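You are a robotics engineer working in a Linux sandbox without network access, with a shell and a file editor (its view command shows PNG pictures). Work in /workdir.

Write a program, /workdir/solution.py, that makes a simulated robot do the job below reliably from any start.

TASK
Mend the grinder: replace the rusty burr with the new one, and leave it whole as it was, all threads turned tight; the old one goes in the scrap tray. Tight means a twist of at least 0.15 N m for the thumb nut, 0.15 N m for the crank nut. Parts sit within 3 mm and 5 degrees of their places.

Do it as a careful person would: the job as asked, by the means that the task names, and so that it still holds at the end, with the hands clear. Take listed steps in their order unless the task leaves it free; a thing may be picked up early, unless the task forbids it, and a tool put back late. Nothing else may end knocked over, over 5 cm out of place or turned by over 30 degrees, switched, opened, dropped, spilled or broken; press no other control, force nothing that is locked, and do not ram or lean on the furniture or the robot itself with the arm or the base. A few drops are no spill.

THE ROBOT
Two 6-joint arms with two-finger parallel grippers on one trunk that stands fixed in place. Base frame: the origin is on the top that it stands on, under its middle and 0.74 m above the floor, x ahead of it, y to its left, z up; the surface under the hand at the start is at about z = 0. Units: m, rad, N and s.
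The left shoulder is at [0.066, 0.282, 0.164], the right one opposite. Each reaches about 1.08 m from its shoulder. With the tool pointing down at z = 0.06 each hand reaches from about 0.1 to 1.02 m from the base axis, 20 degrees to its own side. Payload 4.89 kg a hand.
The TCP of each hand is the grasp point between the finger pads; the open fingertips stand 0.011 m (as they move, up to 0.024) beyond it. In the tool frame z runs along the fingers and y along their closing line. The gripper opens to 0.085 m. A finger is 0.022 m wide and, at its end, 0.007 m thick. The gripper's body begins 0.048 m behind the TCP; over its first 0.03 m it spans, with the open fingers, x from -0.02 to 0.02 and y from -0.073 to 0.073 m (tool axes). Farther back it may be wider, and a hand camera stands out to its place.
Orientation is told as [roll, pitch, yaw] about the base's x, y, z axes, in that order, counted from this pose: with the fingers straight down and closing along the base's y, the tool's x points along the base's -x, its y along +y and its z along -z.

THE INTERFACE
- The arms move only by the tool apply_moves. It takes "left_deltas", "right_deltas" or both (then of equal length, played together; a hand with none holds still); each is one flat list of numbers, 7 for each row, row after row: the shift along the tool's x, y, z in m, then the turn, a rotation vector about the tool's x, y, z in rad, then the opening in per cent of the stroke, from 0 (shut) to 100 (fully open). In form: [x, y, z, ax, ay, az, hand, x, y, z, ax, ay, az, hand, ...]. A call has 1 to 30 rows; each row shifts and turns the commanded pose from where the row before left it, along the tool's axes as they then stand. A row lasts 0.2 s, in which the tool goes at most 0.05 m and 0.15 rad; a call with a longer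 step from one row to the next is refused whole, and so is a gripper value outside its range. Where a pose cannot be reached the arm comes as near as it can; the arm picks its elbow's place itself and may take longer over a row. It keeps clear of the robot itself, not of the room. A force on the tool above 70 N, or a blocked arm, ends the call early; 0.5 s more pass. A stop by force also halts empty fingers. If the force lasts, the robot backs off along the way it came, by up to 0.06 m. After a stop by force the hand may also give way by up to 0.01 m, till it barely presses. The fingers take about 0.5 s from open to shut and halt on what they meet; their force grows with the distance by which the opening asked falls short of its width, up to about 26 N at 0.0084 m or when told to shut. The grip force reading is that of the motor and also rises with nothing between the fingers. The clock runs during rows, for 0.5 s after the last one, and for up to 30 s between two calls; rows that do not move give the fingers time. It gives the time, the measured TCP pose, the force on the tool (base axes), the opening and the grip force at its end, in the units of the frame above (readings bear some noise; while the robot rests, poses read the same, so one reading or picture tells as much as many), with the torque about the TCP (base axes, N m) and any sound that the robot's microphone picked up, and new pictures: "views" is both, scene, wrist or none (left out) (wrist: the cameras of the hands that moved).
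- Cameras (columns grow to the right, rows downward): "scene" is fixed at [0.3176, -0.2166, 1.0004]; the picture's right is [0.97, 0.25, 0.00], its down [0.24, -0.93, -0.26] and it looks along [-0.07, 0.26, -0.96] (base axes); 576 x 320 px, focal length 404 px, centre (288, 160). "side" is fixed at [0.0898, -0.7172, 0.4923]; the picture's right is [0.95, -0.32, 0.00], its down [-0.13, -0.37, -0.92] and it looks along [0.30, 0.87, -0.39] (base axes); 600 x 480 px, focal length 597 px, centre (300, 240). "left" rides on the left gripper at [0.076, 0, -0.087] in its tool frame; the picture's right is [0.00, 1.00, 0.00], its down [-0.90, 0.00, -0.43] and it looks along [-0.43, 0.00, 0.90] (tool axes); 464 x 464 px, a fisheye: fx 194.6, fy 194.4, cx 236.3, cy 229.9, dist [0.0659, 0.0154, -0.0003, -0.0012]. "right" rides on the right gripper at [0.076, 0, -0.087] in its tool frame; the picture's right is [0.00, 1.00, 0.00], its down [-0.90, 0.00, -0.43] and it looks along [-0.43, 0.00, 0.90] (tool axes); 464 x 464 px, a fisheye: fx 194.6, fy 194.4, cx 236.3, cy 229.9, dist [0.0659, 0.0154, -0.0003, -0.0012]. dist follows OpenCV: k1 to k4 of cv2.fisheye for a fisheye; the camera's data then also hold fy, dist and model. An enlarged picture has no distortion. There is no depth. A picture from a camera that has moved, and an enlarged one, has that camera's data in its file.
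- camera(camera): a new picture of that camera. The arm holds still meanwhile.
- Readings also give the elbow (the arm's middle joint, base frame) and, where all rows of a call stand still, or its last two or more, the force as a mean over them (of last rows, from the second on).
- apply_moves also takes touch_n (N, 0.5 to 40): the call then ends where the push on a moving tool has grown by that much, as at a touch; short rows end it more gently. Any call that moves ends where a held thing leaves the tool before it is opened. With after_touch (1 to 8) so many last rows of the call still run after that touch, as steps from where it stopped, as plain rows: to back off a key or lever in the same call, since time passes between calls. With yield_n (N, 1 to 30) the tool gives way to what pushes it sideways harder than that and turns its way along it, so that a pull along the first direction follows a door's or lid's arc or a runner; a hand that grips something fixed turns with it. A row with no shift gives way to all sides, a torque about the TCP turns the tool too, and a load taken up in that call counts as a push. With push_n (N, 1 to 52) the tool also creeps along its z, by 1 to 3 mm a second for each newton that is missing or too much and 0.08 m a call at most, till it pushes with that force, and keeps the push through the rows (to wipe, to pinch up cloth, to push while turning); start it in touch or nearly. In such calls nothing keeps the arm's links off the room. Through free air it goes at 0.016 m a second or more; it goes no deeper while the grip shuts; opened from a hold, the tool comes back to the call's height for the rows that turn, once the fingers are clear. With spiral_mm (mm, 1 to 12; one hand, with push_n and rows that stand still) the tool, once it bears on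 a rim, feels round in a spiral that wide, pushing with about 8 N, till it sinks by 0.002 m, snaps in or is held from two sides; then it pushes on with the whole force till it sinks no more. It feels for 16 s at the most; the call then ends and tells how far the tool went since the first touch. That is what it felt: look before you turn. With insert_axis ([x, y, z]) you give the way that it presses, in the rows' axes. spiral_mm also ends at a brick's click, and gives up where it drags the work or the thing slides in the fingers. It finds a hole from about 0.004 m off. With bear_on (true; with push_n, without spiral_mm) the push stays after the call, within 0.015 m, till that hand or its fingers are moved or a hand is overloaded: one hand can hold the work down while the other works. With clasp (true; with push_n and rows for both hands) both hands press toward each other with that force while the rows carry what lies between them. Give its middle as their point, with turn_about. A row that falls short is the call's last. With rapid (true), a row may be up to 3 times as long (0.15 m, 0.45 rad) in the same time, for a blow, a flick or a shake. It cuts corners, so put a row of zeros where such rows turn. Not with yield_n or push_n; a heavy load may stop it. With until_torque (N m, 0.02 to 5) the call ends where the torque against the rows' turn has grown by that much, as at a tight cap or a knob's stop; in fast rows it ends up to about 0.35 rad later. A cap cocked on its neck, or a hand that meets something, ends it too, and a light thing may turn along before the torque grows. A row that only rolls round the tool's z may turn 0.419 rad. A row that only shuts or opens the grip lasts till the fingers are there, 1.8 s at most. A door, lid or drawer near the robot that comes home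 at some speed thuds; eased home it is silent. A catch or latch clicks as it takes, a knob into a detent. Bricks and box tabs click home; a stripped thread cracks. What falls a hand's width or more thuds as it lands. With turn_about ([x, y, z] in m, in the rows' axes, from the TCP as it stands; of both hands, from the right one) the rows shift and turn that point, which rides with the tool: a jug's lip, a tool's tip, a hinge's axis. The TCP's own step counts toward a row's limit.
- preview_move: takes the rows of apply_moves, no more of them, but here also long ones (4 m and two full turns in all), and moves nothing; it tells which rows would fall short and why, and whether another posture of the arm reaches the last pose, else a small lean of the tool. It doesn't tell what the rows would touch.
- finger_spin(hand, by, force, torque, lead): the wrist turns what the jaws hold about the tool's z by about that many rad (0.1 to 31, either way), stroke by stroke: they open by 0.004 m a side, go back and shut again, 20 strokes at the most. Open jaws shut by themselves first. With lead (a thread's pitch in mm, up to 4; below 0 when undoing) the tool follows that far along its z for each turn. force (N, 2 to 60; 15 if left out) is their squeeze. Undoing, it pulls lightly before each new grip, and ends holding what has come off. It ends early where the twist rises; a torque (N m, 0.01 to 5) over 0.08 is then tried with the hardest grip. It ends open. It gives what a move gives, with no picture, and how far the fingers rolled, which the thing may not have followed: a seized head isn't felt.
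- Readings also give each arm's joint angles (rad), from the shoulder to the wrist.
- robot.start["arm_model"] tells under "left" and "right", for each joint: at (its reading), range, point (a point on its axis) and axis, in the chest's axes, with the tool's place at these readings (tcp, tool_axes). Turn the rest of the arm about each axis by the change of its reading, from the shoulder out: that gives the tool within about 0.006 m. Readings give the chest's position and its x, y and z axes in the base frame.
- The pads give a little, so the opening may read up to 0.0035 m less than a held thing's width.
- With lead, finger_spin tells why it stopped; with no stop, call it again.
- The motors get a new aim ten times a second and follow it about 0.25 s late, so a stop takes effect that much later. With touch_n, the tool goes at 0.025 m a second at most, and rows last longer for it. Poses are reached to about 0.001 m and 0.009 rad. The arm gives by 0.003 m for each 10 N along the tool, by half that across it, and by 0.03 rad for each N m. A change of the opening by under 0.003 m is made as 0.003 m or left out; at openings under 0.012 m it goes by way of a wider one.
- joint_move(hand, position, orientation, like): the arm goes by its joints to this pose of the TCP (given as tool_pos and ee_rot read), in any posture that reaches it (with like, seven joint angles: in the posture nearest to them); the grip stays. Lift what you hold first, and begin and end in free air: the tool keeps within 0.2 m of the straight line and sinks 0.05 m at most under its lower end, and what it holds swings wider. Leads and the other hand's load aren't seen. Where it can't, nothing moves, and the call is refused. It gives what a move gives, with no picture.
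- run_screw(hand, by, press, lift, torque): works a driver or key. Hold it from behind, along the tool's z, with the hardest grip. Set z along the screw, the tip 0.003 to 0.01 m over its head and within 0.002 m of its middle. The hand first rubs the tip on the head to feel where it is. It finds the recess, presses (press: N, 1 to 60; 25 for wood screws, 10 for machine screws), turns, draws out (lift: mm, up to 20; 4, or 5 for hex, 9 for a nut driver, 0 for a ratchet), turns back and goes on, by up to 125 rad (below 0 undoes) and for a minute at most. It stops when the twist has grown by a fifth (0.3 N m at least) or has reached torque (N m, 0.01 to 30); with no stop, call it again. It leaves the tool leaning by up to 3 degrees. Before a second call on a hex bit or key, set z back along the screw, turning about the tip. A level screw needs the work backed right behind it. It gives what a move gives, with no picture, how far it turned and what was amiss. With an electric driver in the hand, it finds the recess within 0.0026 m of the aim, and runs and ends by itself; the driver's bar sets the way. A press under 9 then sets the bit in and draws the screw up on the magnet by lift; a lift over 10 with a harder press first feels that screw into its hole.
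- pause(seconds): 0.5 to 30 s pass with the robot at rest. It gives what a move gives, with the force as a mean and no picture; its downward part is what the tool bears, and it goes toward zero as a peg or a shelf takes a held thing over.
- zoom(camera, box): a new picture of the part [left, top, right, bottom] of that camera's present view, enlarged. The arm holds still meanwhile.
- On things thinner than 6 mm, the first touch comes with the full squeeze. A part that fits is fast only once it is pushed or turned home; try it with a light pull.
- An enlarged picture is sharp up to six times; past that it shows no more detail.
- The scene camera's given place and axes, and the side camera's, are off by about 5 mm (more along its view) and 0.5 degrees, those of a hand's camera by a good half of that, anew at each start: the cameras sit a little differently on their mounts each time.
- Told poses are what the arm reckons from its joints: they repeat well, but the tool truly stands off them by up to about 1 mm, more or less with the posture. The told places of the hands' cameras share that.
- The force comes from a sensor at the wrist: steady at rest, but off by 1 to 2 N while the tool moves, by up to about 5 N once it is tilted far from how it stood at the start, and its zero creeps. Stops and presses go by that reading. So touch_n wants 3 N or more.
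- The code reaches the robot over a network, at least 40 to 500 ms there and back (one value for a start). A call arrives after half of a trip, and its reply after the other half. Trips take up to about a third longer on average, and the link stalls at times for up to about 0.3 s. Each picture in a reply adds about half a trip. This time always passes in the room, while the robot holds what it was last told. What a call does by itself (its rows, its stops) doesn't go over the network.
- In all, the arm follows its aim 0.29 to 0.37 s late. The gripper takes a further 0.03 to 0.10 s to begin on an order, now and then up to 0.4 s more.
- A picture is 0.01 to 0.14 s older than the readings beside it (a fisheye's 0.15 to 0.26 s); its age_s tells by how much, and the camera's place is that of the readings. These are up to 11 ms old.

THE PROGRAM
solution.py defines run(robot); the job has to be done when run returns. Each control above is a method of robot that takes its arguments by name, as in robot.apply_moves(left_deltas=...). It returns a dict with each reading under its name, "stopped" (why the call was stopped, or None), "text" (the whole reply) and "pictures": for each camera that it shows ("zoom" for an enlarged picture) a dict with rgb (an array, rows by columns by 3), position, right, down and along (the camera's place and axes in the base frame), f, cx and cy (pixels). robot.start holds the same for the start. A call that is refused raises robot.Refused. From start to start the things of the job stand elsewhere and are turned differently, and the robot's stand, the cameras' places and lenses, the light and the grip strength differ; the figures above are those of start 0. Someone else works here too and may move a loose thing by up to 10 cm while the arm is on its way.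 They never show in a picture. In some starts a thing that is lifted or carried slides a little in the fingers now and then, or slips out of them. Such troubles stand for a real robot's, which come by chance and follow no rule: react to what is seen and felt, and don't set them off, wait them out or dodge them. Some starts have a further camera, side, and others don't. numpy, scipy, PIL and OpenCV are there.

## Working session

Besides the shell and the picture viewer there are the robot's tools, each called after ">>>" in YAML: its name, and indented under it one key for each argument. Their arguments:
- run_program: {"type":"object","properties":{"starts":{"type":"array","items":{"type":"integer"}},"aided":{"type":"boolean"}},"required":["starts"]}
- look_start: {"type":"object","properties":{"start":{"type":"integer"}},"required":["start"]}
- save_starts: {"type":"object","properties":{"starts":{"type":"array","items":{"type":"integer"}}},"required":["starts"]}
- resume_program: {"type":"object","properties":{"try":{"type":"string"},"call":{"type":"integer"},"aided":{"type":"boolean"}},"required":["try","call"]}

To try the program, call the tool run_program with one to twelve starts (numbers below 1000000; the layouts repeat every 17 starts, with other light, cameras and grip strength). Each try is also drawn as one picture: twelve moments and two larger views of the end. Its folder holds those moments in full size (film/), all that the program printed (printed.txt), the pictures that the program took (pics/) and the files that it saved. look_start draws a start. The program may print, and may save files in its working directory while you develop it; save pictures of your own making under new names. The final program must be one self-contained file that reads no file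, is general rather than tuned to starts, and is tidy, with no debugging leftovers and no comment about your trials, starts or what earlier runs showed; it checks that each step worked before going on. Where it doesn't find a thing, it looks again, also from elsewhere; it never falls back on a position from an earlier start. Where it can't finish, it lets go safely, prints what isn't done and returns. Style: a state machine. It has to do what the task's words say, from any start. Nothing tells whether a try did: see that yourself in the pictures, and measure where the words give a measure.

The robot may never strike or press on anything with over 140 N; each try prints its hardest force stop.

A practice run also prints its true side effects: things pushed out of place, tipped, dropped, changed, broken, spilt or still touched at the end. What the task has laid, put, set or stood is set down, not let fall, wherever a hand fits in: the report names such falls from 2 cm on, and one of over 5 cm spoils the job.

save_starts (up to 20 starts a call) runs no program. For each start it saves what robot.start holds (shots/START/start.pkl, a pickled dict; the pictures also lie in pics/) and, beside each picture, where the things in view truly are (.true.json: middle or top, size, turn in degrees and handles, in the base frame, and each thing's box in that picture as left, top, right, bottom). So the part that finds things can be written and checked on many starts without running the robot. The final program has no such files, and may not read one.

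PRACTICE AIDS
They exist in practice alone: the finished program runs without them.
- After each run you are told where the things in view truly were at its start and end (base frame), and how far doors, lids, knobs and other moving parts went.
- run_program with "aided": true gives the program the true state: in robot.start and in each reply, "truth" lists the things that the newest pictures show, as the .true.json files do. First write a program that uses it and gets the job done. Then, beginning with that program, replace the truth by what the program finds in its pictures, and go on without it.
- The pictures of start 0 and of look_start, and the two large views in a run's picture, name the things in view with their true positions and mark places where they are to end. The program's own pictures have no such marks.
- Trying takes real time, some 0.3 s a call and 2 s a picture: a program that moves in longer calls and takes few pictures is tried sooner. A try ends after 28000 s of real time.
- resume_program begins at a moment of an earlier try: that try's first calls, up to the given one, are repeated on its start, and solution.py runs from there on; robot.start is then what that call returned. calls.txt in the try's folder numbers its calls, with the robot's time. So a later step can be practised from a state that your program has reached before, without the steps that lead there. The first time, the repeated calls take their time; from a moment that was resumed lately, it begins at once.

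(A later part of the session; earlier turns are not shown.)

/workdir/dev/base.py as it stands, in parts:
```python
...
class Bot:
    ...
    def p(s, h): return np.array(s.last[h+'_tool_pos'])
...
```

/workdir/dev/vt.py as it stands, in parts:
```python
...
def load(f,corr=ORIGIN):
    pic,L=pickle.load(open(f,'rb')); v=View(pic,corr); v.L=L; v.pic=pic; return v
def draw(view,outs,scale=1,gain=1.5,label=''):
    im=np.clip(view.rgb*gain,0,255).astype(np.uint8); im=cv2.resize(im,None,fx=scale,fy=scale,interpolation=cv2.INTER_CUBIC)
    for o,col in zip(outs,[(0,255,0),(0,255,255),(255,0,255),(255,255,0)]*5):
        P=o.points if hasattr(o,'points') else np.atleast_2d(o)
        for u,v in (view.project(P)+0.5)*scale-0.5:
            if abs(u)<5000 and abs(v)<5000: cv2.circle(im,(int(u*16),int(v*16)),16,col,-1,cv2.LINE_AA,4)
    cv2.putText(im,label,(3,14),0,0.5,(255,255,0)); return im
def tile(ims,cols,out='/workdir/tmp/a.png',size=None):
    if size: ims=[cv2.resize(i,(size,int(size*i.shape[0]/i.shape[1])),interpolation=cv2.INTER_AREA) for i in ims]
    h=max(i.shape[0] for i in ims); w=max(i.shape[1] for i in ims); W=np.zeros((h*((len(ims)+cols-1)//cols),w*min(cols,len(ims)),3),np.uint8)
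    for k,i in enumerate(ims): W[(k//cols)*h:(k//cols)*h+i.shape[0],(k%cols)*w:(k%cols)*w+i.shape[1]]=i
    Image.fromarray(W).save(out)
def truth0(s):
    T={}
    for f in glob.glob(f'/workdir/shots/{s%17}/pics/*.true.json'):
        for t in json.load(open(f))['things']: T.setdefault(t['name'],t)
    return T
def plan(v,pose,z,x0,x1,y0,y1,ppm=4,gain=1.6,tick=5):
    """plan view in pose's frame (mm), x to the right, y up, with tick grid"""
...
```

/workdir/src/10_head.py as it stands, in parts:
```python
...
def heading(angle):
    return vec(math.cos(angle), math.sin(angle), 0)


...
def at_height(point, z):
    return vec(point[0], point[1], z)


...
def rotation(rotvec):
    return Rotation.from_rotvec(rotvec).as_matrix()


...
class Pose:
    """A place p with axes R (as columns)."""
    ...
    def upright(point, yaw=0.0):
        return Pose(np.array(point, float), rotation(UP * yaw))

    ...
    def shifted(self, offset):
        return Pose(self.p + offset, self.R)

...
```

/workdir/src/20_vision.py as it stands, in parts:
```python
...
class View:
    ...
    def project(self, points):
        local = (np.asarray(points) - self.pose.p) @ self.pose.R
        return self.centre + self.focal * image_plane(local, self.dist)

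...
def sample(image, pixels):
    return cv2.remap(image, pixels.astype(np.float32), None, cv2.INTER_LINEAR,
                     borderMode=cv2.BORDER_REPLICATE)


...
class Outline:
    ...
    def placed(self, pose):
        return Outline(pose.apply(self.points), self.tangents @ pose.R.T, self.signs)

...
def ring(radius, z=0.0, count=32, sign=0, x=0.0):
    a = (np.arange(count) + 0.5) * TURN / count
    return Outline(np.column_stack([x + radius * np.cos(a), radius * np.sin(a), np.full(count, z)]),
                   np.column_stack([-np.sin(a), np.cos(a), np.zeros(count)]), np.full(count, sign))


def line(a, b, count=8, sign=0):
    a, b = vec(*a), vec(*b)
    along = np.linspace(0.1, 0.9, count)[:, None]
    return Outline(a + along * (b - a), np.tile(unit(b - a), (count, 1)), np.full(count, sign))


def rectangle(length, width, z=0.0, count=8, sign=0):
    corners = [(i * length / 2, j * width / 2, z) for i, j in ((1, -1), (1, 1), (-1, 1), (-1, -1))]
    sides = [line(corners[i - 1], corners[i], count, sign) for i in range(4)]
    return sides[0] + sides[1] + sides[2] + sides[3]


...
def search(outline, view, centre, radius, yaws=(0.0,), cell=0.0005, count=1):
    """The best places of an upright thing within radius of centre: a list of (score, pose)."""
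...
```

View /workdir/tmp/a.png

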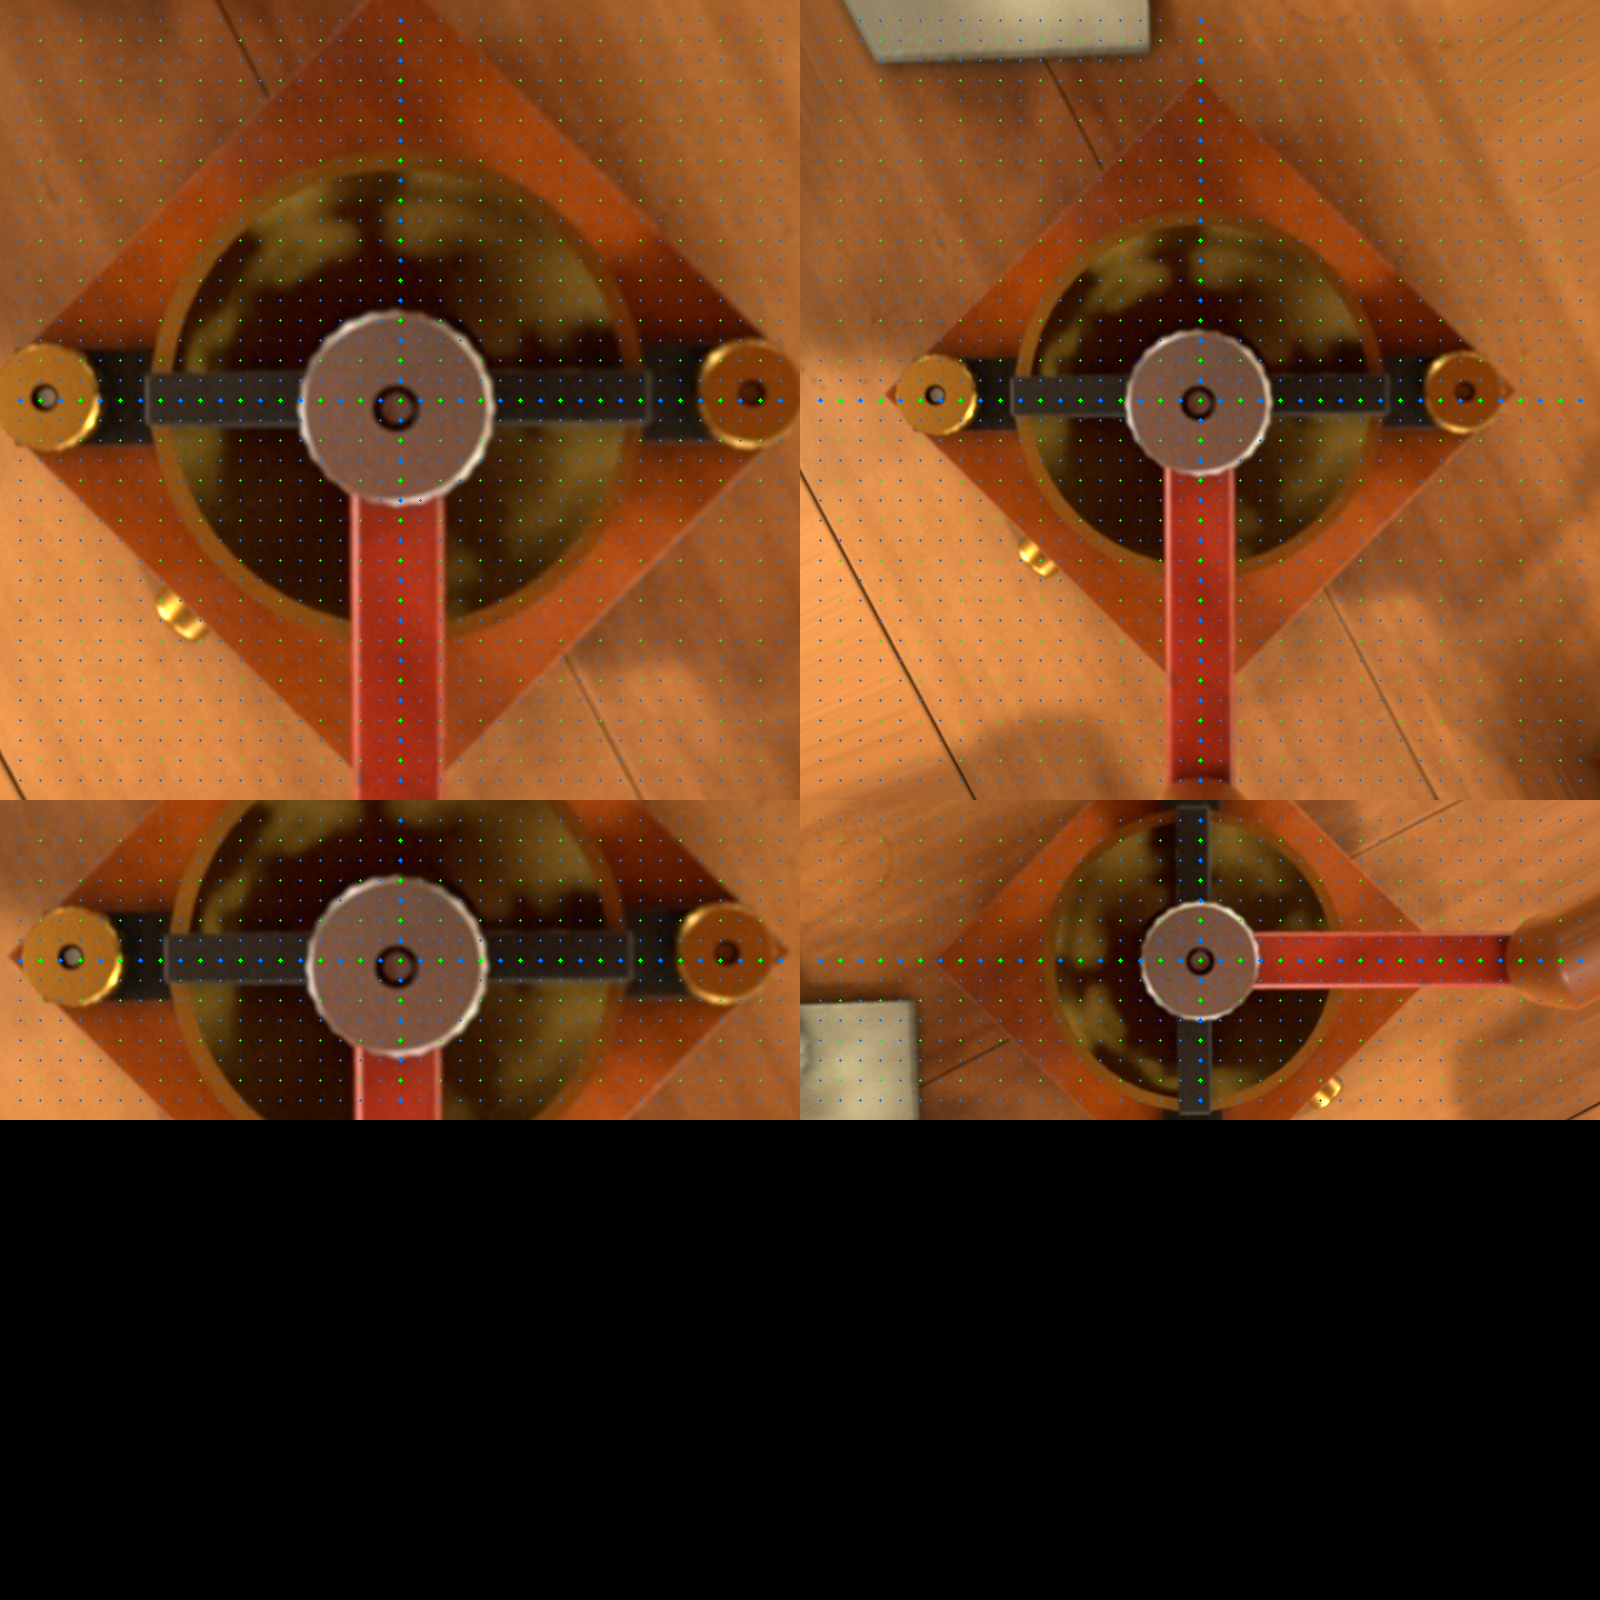

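```bash
cd /workdir; cat > dev/t4.py <<'E'
exec(open('/workdir/dev/vt.py').read())
for s in range(17):
    T=truth0(s); S=pickle.load(open(f'shots/{s}/start.pkl','rb'))
    g=T['grinder box']['centre']; b=T['grinder hopper']['yaw']; L=T['grinder leaflet']; B=T['burr']
    n=np.array(g)-0.082*heading(math.radians(b))
    print(s,'G',g[:2],'bar',b,'nutA',n[:2].round(2),'leaf',L['centre'][:2],L['yaw'],'burr',B['centre'],B['tilt'],'board',T['spares board']['centre'][:2],'tray',T['scrap tray']['centre'][:2], 'base' if abs(S['arm_model']['left']['point'][0][1]-.42)+abs(S['chest position'][2]-.164)>.001 else '', np.round(S['left_tool_pos'],2),np.round(S['right_tool_pos'],2))
ims=[]
for s in (2,5):
    v=load(f'runs/009_start{s}/sv_left.pkl'); w=load(f'runs/009_start{s}/sv_right.pkl')
    ims.append(plan(v if s==2 else w,ORIGIN,0,-200,800,-600,600,1,1.3,50) if 0 else None)
v=load('runs/009_start2/sv_left.pkl'); w=load('runs/009_start2/sv_right.pkl')
def big(v):
    xs=np.arange(-200,800,1.5)/1000; ys=np.arange(650,-650,-1.5)/1000
    P=np.stack(np.broadcast_arrays(xs[None],ys[:,None],0.),-1); im=np.clip(sample(v.rgb,v.project(P))*1.4,0,255).astype(np.uint8).copy()
    for x in range(-200,800,50):
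        for y in range(-650,650,50): cv2.circle(im,(int((x+200)/1.5),int((650-y)/1.5)),1+(x==0 or y==0),(0,255,0),-1)
    return im
tile([big(v),big(w)],2)
E
python3 dev/t4.py
```

```text
0 G [0.234, 0.092] bar -35.0 nutA [0.17 0.14] leaf [0.642, 0.128] -86.0 burr [0.399, 0.339, 0.02] 21 board [0.322, 0.34] tray [0.352, -0.165]  [0.47 0.3  0.39] [ 0.56 -0.03  0.37]Traceback (most recent call last):
  File "/workdir/dev/t4.py", line 6, in <module>
    print(s,'G',g[:2],'bar',b,'nutA',n[:2].round(2),'leaf',L['centre'][:2],L['yaw'],'burr',B['centre'],B['tilt'],'board',T['spares board']['centre'][:2],'tray',T['scrap tray']['centre'][:2], 'base' if abs(S['arm_model']['left']['point'][0][1]-.42)+abs(S['chest position'][2]-.164)>.001 else '', np.round(S['left_tool_pos'],2),np.round(S['right_tool_pos'],2))
                                                                                                                         ~^^^^^^^^^^^^^^^^
KeyError: 'spares board'
```

View /workdir/tmp/a.png

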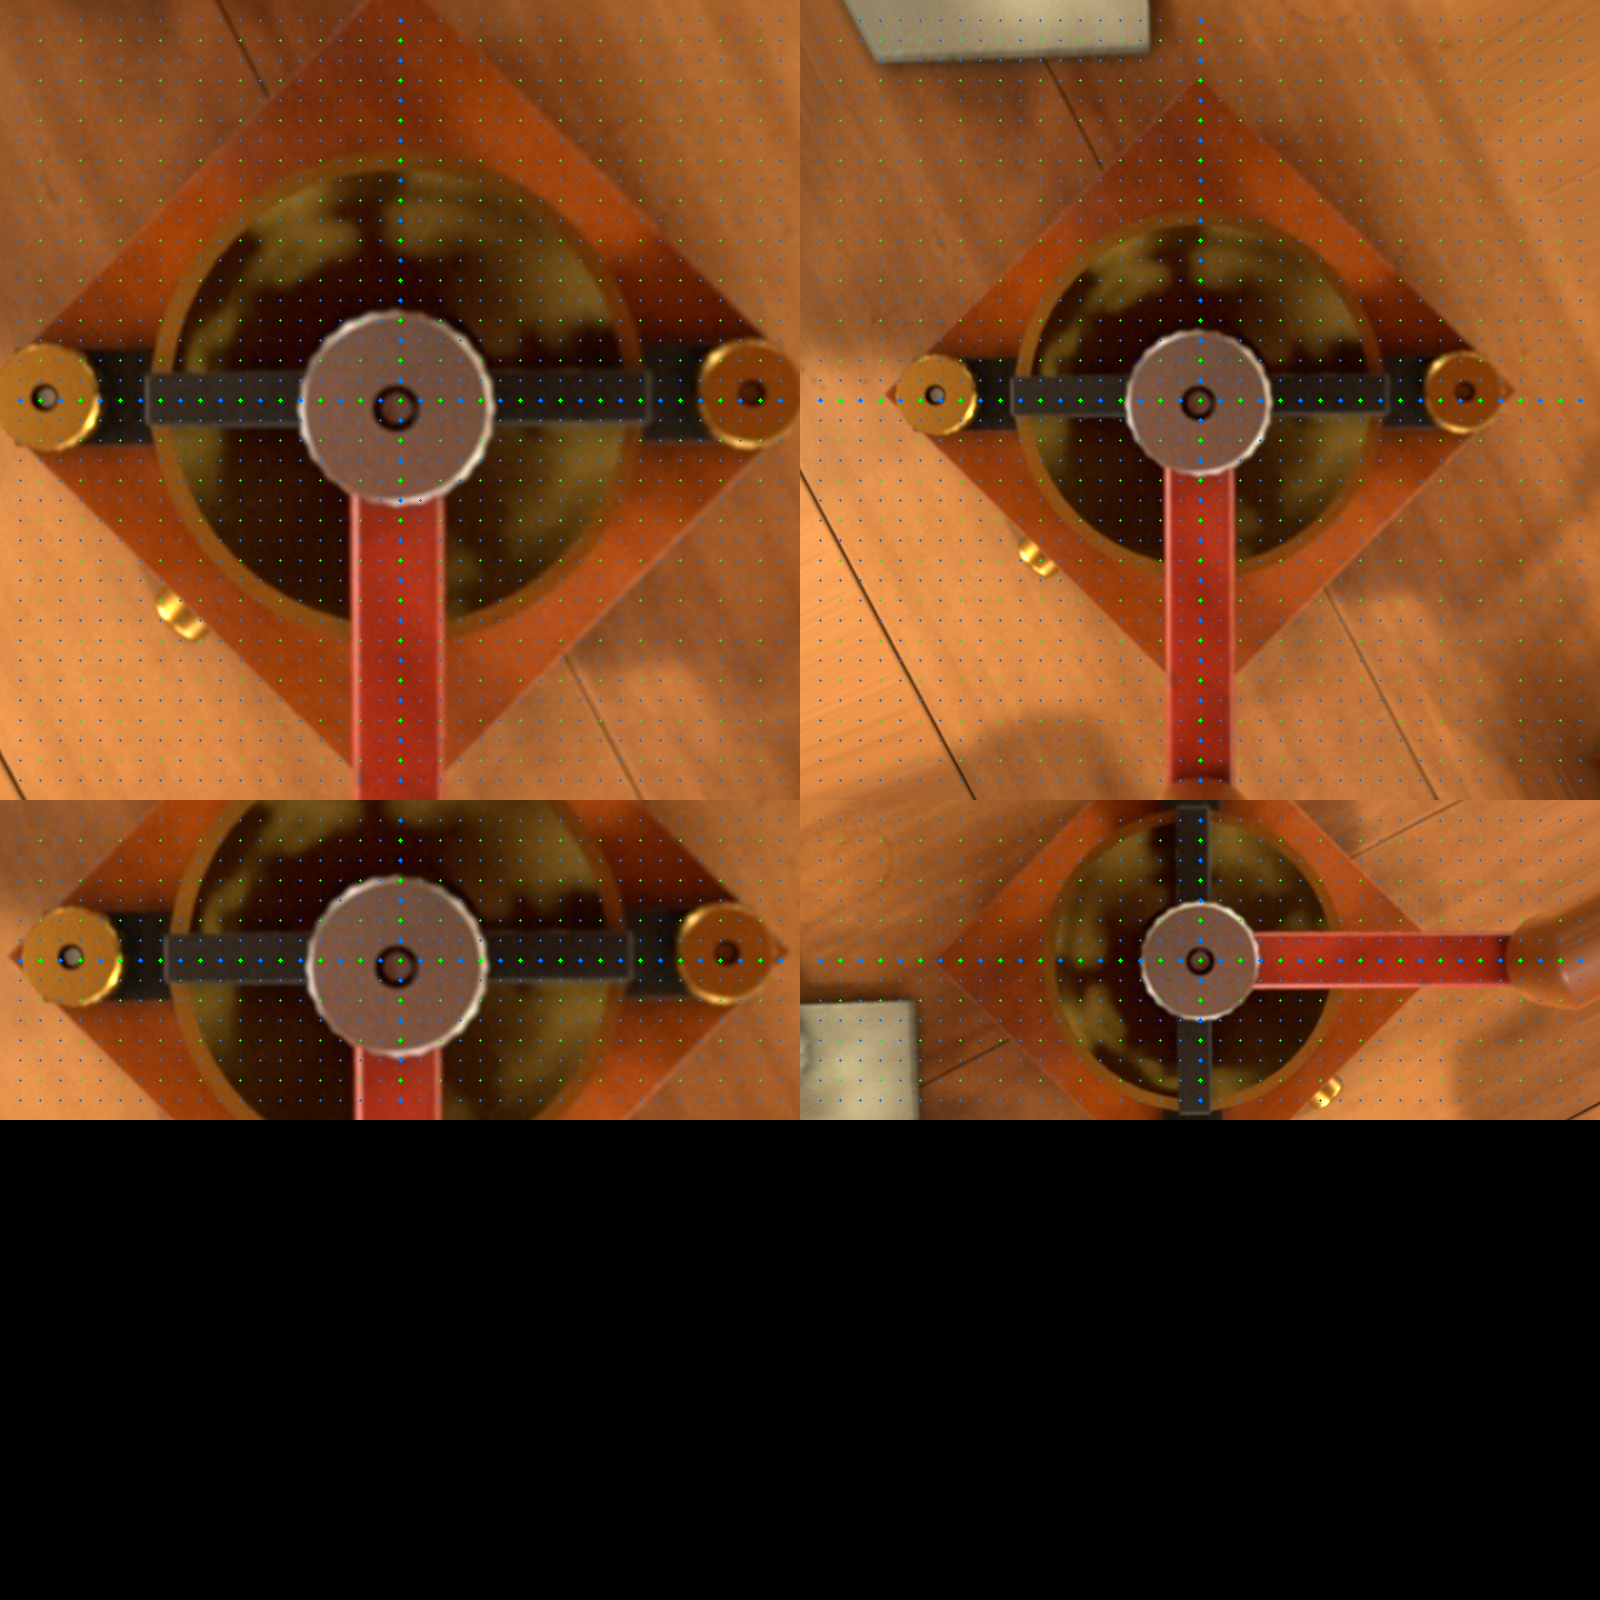

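```bash
cd /workdir; python3 - <<'E'
s=open('dev/t4.py').read()
s=s.replace("T=truth0(s);","import collections; T=collections.defaultdict(lambda: dict(centre=[0,0,0],yaw=0,tilt=0),truth0(s));").replace(", np.round(S['left_tool_pos'],2),np.round(S['right_tool_pos'],2))",", *np.round(S['left_tool_pos'],2),'|',*np.round(S['right_tool_pos'],2))")
open('dev/t4.py','w').write(s)
E
python3 dev/t4.py
```

```text
0 G [0.234, 0.092] bar -35.0 nutA [0.17 0.14] leaf [0.642, 0.128] -86.0 burr [0.399, 0.339, 0.02] 21 board [0.322, 0.34] tray [0.352, -0.165]  0.47 0.3 0.39 | 0.56 -0.03 0.37
1 G [0.257, 0.024] bar -87.0 nutA [0.25 0.11] leaf [0.563, 0.094] -103.0 burr [0.283, 0.326, 0.025] 0 board [0, 0] tray [0, 0]  0.36 0.13 0.46 | 0.52 -0.21 0.4
2 G [0.39, 0.055] bar -98.0 nutA [0.4  0.14] leaf [0.636, 0.08] -87.0 burr [0.287, 0.335, 0.022] 28 board [0.363, 0.333] tray [0, 0]  0.49 0.28 0.41 | 0.37 -0.13 0.46
3 G [0.254, -0.021] bar -17.0 nutA [0.18 0.  ] leaf [0, 0] 0 burr [0.351, 0.301, 0.025] 0 board [0, 0] tray [0, 0]  0.37 0.11 0.46 | 0.44 -0.35 0.45
4 G [0.176, 0.062] bar -48.0 nutA [0.12 0.12] leaf [0.556, 0.034] -101.0 burr [0.238, 0.278, 0.021] 23 board [0, 0] tray [0, 0]  0.42 0.22 0.45 | 0.45 -0.14 0.43
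5 G [0.384, 0.148] bar -6.0 nutA [0.3  0.16] leaf [0, 0] 0 burr [0.371, 0.411, 0.025] 3 board [0, 0] tray [0, 0]  0.45 0.34 0.44 | 0.47 -0.07 0.46
6 G [0.354, 0.062] bar -74.0 nutA [0.33 0.14] leaf [0.616, 0.09] -86.0 burr [0.401, 0.374, 0.025] 0 board [0, 0] tray [0, 0]  0.5 0.26 0.42 | 0.38 -0.09 0.47
7 G [0.302, 0.062] bar -28.0 nutA [0.23 0.1 ] leaf [0.664, -0.014] -77.0 burr [0.36, 0.276, 0.025] 0 board [0, 0] tray [0.394, -0.224]  0.51 0.23 0.41 | 0.45 -0.14 0.4
8 G [0.211, 0.058] bar 23.0 nutA [0.14 0.03] leaf [0.555, 0.003] -101.0 burr [0.199, 0.29, 0.022] 28 board [0, 0] tray [0.264, -0.161]  0.46 0.32 0.46 | 0.45 -0.13 0.41
9 G [0.158, 0.127] bar -22.0 nutA [0.08 0.16] leaf [0.579, 0.155] -85.0 burr [0.22, 0.387, 0.025] 0 board [0, 0] tray [0, 0]  0.53 0.54 0.39 | 0.47 0.02 0.41
10 G [0.329, 0.037] bar -46.0 nutA [0.27 0.1 ] leaf [0.621, 0.107] -95.0 burr [0.368, 0.309, 0.025] 0 board [0, 0] tray [0, 0]  0.44 0.19 0.47 | 0.43 -0.19 0.47
11 G [0.199, 0.055] bar -110.0 nutA [0.23 0.13] leaf [0.538, 0.061] -82.0 burr [0.212, 0.3, 0.025] 0 board [0, 0] tray [0.243, -0.175]  0.45 0.34 0.41 | 0.46 -0.12 0.39
12 G [0.211, 0.129] bar -28.0 nutA [0.14 0.17] leaf [0.624, 0.127] -96.0 burr [0.381, 0.359, 0.025] 0 board [0.351, 0.359] tray [0, 0]  0.38 0.47 0.43 | 0.47 -0.02 0.43
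13 G [0.373, 0.021] bar -105.0 nutA [0.39 0.1 ] leaf [0.689, -0.016] -100.0 burr [0.406, 0.187, 0.025] 0 board [0, 0] tray [0.337, -0.209]  0.43 0.19 0.46 | 0.45 -0.16 0.43
14 G [0.195, 0.008] bar -42.0 nutA [0.13 0.06] leaf [0.624, -0.047] -111.0 burr [0.408, 0.289, 0.021] 26 board [0, 0] tray [0.372, -0.228]  0.45 0.16 0.43 | 0.58 -0.24 0.37
15 G [0.349, 0.108] bar -28.0 nutA [0.28 0.15] leaf [0.662, 0.032] -71.0 burr [0.31, 0.359, 0.025] 0 board [0, 0] tray [0.371, -0.191]  0.48 0.28 0.46 | 0.47 -0.09 0.37
16 G [0.37, 0.125] bar -31.0 nutA [0.3  0.17] leaf [0.661, 0.183] -79.0 burr [0.356, 0.402, 0.025] 0 board [0.37, 0.44] tray [0.343, -0.148]  0.55 0.4 0.4 | 0.47 -0.02 0.39
```

View /workdir/tmp/a.png

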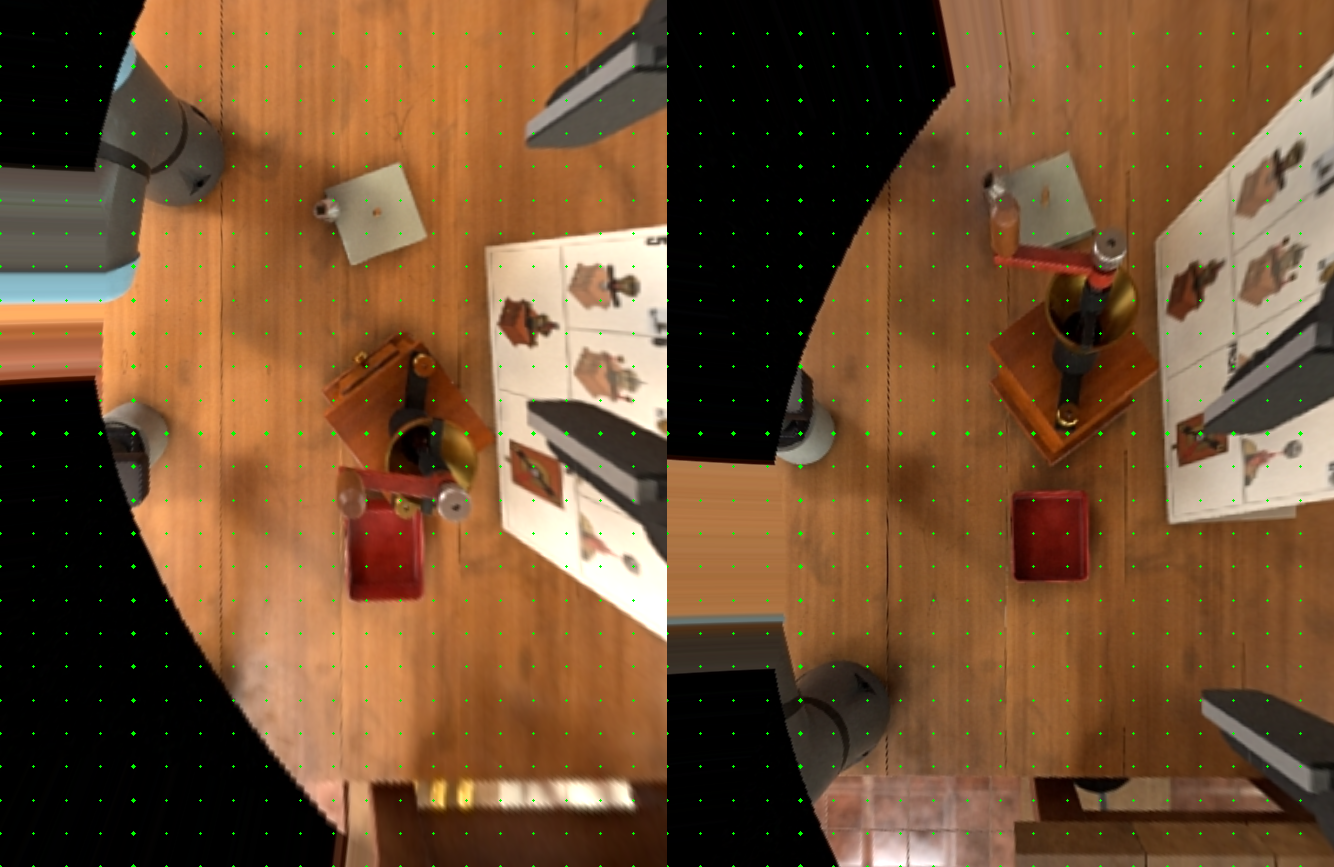

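```bash
cd /workdir; cat > src/30_parts.py <<'E'


# ---------------------------------------------------------------- the things of the job

BOX_TOP, STUD_RADIUS, STUD_TOP = 0.088, 0.082, 0.106
THUMB_NUT_TOP, BURR_TOP, HUB_TOP, SPINDLE_TOP, CRANK_NUT_TOP = 0.108, 0.122, 0.197, 0.209, 0.2115
NUT_HEIGHT, BURR_HEIGHT, HOPPER_HEIGHT, HUB_HEIGHT = 0.014, 0.030, 0.090, 0.012
KNOB_RADIUS, TRAY_FLOOR = 0.085, 0.004
PITCH, THREAD_TURNS = 0.001, 6.0


def beads(a, b, radius, count):
    """A row of spheres (x, y, z, radius) from a to b."""
    return np.column_stack([np.linspace(a, b, count), np.full(count, radius)])


@dataclass(frozen=True, eq=False)
class Thing:
    """What a thing looks like and the room it takes: spheres, and a block (middle, half sizes)."""
    name: str
    outline: Outline
    spheres: np.ndarray
    block: tuple = None
    width: float = 0.0


def nut(name, width):
    outline = ring(width / 2 - 0.0011, count=48) + ring(0.0033, count=24)
    return Thing(name, outline, vec(0, 0, -NUT_HEIGHT / 2, width / 2 + 0.001)[None], width=width)


def burr(name):
    outline = rectangle(0.013, 0.013, count=10, sign=1) + ring(0.0118, count=20)
    return Thing(name, outline, vec(0, 0, -0.019, 0.019)[None], width=0.036)


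NOTHING = np.zeros((0, 4))
DIAGONAL = Pose.upright([0, 0, 0], math.pi / 4)
LEAFLET_SLOPE = Pose(vec(0.082, 0, 0.125), rotation(vec(0, 0.468, 0)))

BOX = Thing('box', rectangle(0.147, 0.147, BOX_TOP, count=10).placed(DIAGONAL),
            vec((STUD_RADIUS, 0, 0.1, 0.007), (-STUD_RADIUS, 0, 0.1, 0.007)),
            (DIAGONAL.shifted(UP * BOX_TOP / 2), vec(0.078, 0.078, BOX_TOP / 2)))
SPINDLE = Thing('spindle', rectangle(0.008, 0.008, HUB_TOP - SPINDLE_TOP) + ring(0.0021, count=16),
                beads((0, 0, -0.003), (0, 0, -0.09), 0.006, 9))
HOPPER = Thing('hopper',
               ring(0.0435, 0.070, count=40)
               + line((0.014, 0.0048, 0.072), (0.046, 0.0048, 0.072), 5)
               + line((0.014, -0.0048, 0.072), (0.046, -0.0048, 0.072), 5)
               + line((-0.014, 0.0048, 0.072), (-0.046, 0.0048, 0.072), 5)
               + line((-0.014, -0.0048, 0.072), (-0.046, -0.0048, 0.072), 5),
               np.vstack([beads((-0.085, 0, 0.006), (0.085, 0, 0.006), 0.012, 9),
                          vec((0, 0, 0.025, 0.028), (0, 0, 0.08, 0.014)),
                          np.column_stack([ring(0.033, 0.058, count=10).points, np.full(10, 0.016)])]),
               width=0.0233)
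CRANK = Thing('crank',
              line((0.015, -0.007, -0.003), (0.072, -0.007, -0.003), 14)
              + line((0.072, 0.007, -0.003), (0.015, 0.007, -0.003), 14),
              np.vstack([vec(0, 0, -0.006, 0.013), beads((0.02, 0, -0.006), (0.07, 0, -0.006), 0.008, 5),
                         beads((KNOB_RADIUS, 0, 0.001), (KNOB_RADIUS, 0, 0.021), 0.012, 3)]),
              width=0.0139)
CRANK_NUT = nut('crank nut', 0.027)
THUMB_NUTS = nut('first thumb nut', 0.0247), nut('second thumb nut', 0.0247)
OLD_BURR, NEW_BURR = burr('rusty burr'), burr('new burr')
TRAY = Thing('scrap tray', rectangle(0.13, 0.11, 0.025), NOTHING,
             (Pose.upright([0, 0, 0.0125]), vec(0.065, 0.055, 0.0125)))
BOARD = Thing('spares board', rectangle(0.12, 0.12, 0.01), vec(0, 0, 0.02, 0.008)[None],
              (Pose.upright([0, 0, 0.005]), vec(0.06, 0.06, 0.005)))
LEAFLET = Thing('leaflet',
                line((0, 0.21, 0.002), (0, -0.21, 0.002), 14, -1)
                + line((0, -0.21, 0), (0.067, -0.21, 0.132), 5, -1)
                + line((0.067, 0.21, 0.132), (0, 0.21, 0), 5, -1),
                beads((0.15, -0.15, 0), (0.15, 0.15, 0), 0.07, 4), (LEAFLET_SLOPE, vec(0.018, 0.21, 0.15)))
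E
cat > dev/t5.py <<'E'
exec(open('/workdir/dev/vt.py').read())
import time
G=BOX.outline+HOPPER.outline.placed(Pose.upright([0,0,BOX_TOP]))+ring(.0135,CRANK_NUT_TOP,16)+ring(.012,THUMB_NUT_TOP,12,x=STUD_RADIUS)+ring(.012,THUMB_NUT_TOP,12,x=-STUD_RADIUS)
ims=[]
for s in (2,5,7,9):
    T={t['name']:t for t in pickle.load(open(f'runs/009_start{s}/truth.pkl','rb'))}
    for f in ('sv_left','sv_right'):
        v=load(f'runs/009_start{s}/{f}.pkl'); outs=[]
        for name,o,yaws,cell in (('grinder box',G,np.arange(0,180,6),.003),('scrap tray',TRAY.outline,np.arange(0,180,6),.004),('spares board',BOARD.outline,np.arange(0,90,6),.004),('grinder leaflet',LEAFLET.outline,np.arange(-60,60,3),.006)):
            t=time.time(); r=search(o,v,vec(.38,0,0),.5,np.radians(yaws),cell,2)
            print(s,f,name,['%.2f %.3f %.3f %.0f'%(a,*p.p[:2],math.degrees(p.yaw)) for a,p in r],T.get(name,{}).get('centre'),'%.1fs'%(time.time()-t)); outs.append(o.placed(r[0][1]))
        ims.append(draw(v,outs,gain=1.1))
tile(ims,4,size=400)
E
python3 dev/t5.py
```

```text
2 sv_left grinder box ['0.52 0.389 0.057 84', '0.39 0.569 -0.036 138'] [0.39, 0.055, 0.053] 1.1s
2 sv_left scrap tray ['0.66 0.372 -0.160 90', '0.64 0.364 0.328 24'] [0.372, -0.158, 0.013] 0.1s
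2 sv_left spares board ['0.76 0.360 0.328 24', '0.62 0.376 -0.180 0'] [0.363, 0.333, 0.013] 0.1s
2 sv_left grinder leaflet ['0.77 0.542 0.072 3', '0.54 0.086 -0.294 30'] [0.636, 0.08, 0.133] 0.5s
2 sv_right grinder box ['0.51 0.386 0.051 84', '0.40 0.512 -0.441 0'] [0.39, 0.055, 0.053] 0.9s
2 sv_right scrap tray ['0.72 0.372 -0.156 90', '0.62 0.588 -0.072 90'] [0.372, -0.158, 0.013] 0.1s
2 sv_right spares board ['0.71 0.380 -0.160 0', '0.60 0.600 -0.068 6'] [0.363, 0.333, 0.013] 0.1s
2 sv_right grinder leaflet ['0.74 0.542 0.078 3', '0.54 0.092 0.312 -27'] [0.636, 0.08, 0.133] 0.5s
5 sv_left grinder box ['0.58 0.380 0.144 174', '0.37 0.689 0.225 18'] [0.384, 0.148, 0.053] 0.9s
5 sv_left scrap tray ['0.73 0.320 0.344 0', '0.71 0.320 -0.124 96'] [0.322, -0.121, 0.013] 0.1s
5 sv_left spares board ['0.79 0.316 0.348 0', '0.58 0.028 0.460 60'] [0.318, 0.355, 0.013] 0.1s
5 sv_left grinder leaflet ['0.68 0.590 0.036 12', '0.54 0.098 -0.306 30'] [0.689, 0.059, 0.133] 0.5s
5 sv_right grinder box ['0.52 0.383 0.141 174', '0.39 0.356 0.093 102'] [0.384, 0.148, 0.053] 1.0s
5 sv_right scrap tray ['0.68 0.336 -0.128 6', '0.62 0.656 -0.092 102'] [0.322, -0.121, 0.013] 0.1s
5 sv_right spares board ['0.63 0.332 -0.124 6', '0.58 0.676 -0.100 12'] [0.318, 0.355, 0.013] 0.1s
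5 sv_right grinder leaflet ['0.80 0.590 0.036 12', '0.54 0.092 0.312 -27'] [0.689, 0.059, 0.133] 0.5s
7 sv_left grinder box ['0.58 0.302 0.060 150', '0.40 0.290 0.108 150'] [0.302, 0.062, 0.053] 0.9s
7 sv_left scrap tray ['0.71 0.396 -0.224 108', '0.68 0.324 0.280 156'] [0.394, -0.224, 0.013] 0.1s
7 sv_left spares board ['0.84 0.324 0.284 66', '0.60 0.400 -0.236 24'] [0.324, 0.284, 0.013] 0.1s
7 sv_left grinder leaflet ['0.71 0.572 -0.036 15', '0.54 0.140 -0.384 33'] [0.664, -0.014, 0.133] 0.5s
7 sv_right grinder box ['0.49 0.302 0.057 156', '0.40 0.320 0.018 102'] [0.302, 0.062, 0.053] 0.9s
7 sv_right scrap tray ['0.70 0.392 -0.224 108', '0.65 0.616 -0.096 102'] [0.394, -0.224, 0.013] 0.1s
7 sv_right spares board ['0.63 0.404 -0.224 24', '0.61 0.324 0.276 66'] [0.324, 0.284, 0.013] 0.1s
7 sv_right grinder leaflet ['0.79 0.566 -0.036 12', '0.59 0.596 -0.180 9'] [0.664, -0.014, 0.133] 0.5s
9 sv_left grinder box ['0.54 0.152 0.126 156', '0.39 0.161 0.165 150'] [0.158, 0.127, 0.053] 1.0s
9 sv_left scrap tray ['0.70 0.300 -0.080 78', '0.66 0.244 0.332 12'] [0.304, -0.077, 0.013] 0.1s
9 sv_left spares board ['0.80 0.240 0.332 12', '0.57 0.796 0.348 60'] [0.243, 0.336, 0.013] 0.1s
9 sv_left grinder leaflet ['0.74 0.482 0.144 3', '0.54 0.122 -0.354 33'] [0.579, 0.155, 0.133] 0.5s
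9 sv_right grinder box ['0.39 0.533 -0.015 48', '0.38 0.596 0.051 42'] [0.158, 0.127, 0.053] 1.0s
9 sv_right scrap tray ['0.74 0.304 -0.076 78', '0.61 0.240 0.316 102'] [0.304, -0.077, 0.013] 0.1s
9 sv_right spares board ['0.71 0.300 -0.080 78', '0.66 0.240 0.332 12'] [0.243, 0.336, 0.013] 0.1s
9 sv_right grinder leaflet ['0.66 0.482 0.138 6', '0.48 0.560 0.498 -33'] [0.579, 0.155, 0.133] 0.5s
```

```bash
cd /workdir; cat > dev/t6.py <<'E'
exec(open('/workdir/dev/vt.py').read())
def red(v,P):
    c=sample(v.tones,v.project(np.array(P))[None])[0]; return np.median(c[:,0]-c[:,1]), np.median(c[:,0]-c[:,2]), np.median(c.mean(1))
g=np.random.default_rng(0).uniform(-1,1,(200,3))*[1,1,0]
for s in (2,5,7,9):
    T={t['name']:t for t in pickle.load(open(f'runs/009_start{s}/truth.pkl','rb'))}
    for f in ('sv_left','sv_right'):
        v=load(f'runs/009_start{s}/{f}.pkl'); w=np.array(red(v,g*[.2,.4,0]+[.3,0,0]))
        print(s,f,w.round(2),*[(n[:8],(np.array(red(v,g*.04+at_height(T[n]['centre'],z)))-w).round(2).tolist()) for n,z in (('scrap tray',.02),('spares board',.01),('grinder box',.088),('grinder leaflet',.1))])
E
python3 dev/t6.py
```

```text
2 sv_left [0.4  0.86 4.46] ('scrap tr', [0.6200000047683716, 0.38999998569488525, -0.5099999904632568]) ('spares b', [-0.3100000023841858, -0.5799999833106995, 0.3100000023841858]) ('grinder ', [-0.03999999910593033, -0.25999999046325684, -0.7200000286102295]) ('grinder ', [-0.2800000011920929, -0.6200000047683716, 0.5099999904632568])
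2 sv_right [0.38 0.82 4.25] ('scrap tr', [0.5899999737739563, 0.3400000035762787, -0.5]) ('spares b', [-0.30000001192092896, -0.5699999928474426, 0.28999999165534973]) ('grinder ', [-0.07999999821186066, -0.27000001072883606, -0.550000011920929]) ('grinder ', [-0.30000001192092896, -0.6600000262260437, 0.4000000059604645])
5 sv_left [0.39 0.83 4.52] ('scrap tr', [0.6000000238418579, 0.3499999940395355, -0.4699999988079071]) ('spares b', [-0.28999999165534973, -0.5600000023841858, 0.11999999731779099]) ('grinder ', [0.029999999329447746, 0.07999999821186066, -0.8500000238418579]) ('grinder ', [-0.28999999165534973, -0.6200000047683716, 0.6499999761581421])
5 sv_right [0.43 0.88 4.5 ] ('scrap tr', [0.5899999737739563, 0.33000001311302185, -0.4000000059604645]) ('spares b', [-0.30000001192092896, -0.5799999833106995, 0.20999999344348907]) ('grinder ', [-0.009999999776482582, -0.10999999940395355, -0.6899999976158142]) ('grinder ', [-0.3100000023841858, -0.699999988079071, -0.3700000047683716])
7 sv_left [0.42 0.94 4.51] ('scrap tr', [0.5799999833106995, 0.3199999928474426, -0.4399999976158142]) ('spares b', [-0.33000001311302185, -0.6200000047683716, 0.18000000715255737]) ('grinder ', [0.0, 0.05000000074505806, -0.7099999785423279]) ('grinder ', [-0.27000001072883606, -0.6299999952316284, -0.550000011920929])
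7 sv_right [0.42 0.9  4.23] ('scrap tr', [0.6000000238418579, 0.3499999940395355, -0.4099999964237213]) ('spares b', [-0.30000001192092896, -0.6200000047683716, 0.2199999988079071]) ('grinder ', [-0.15000000596046448, -0.44999998807907104, -0.6499999761581421]) ('grinder ', [-0.3199999928474426, -0.6899999976158142, -0.10999999940395355])
9 sv_left [0.45 0.92 4.47] ('scrap tr', [0.6200000047683716, 0.38999998569488525, -0.4699999988079071]) ('spares b', [-0.30000001192092896, -0.550000011920929, 0.05000000074505806]) ('grinder ', [0.03999999910593033, -0.009999999776482582, -0.8799999952316284]) ('grinder ', [-0.30000001192092896, -0.6499999761581421, 0.6100000143051147])
9 sv_right [0.38 0.85 4.41] ('scrap tr', [0.5699999928474426, 0.3199999928474426, -0.4000000059604645]) ('spares b', [-0.30000001192092896, -0.5799999833106995, 0.11999999731779099]) ('grinder ', [-0.019999999552965164, -0.15000000596046448, -0.7300000190734863]) ('grinder ', [-0.30000001192092896, -0.6700000166893005, 0.6899999976158142])
```

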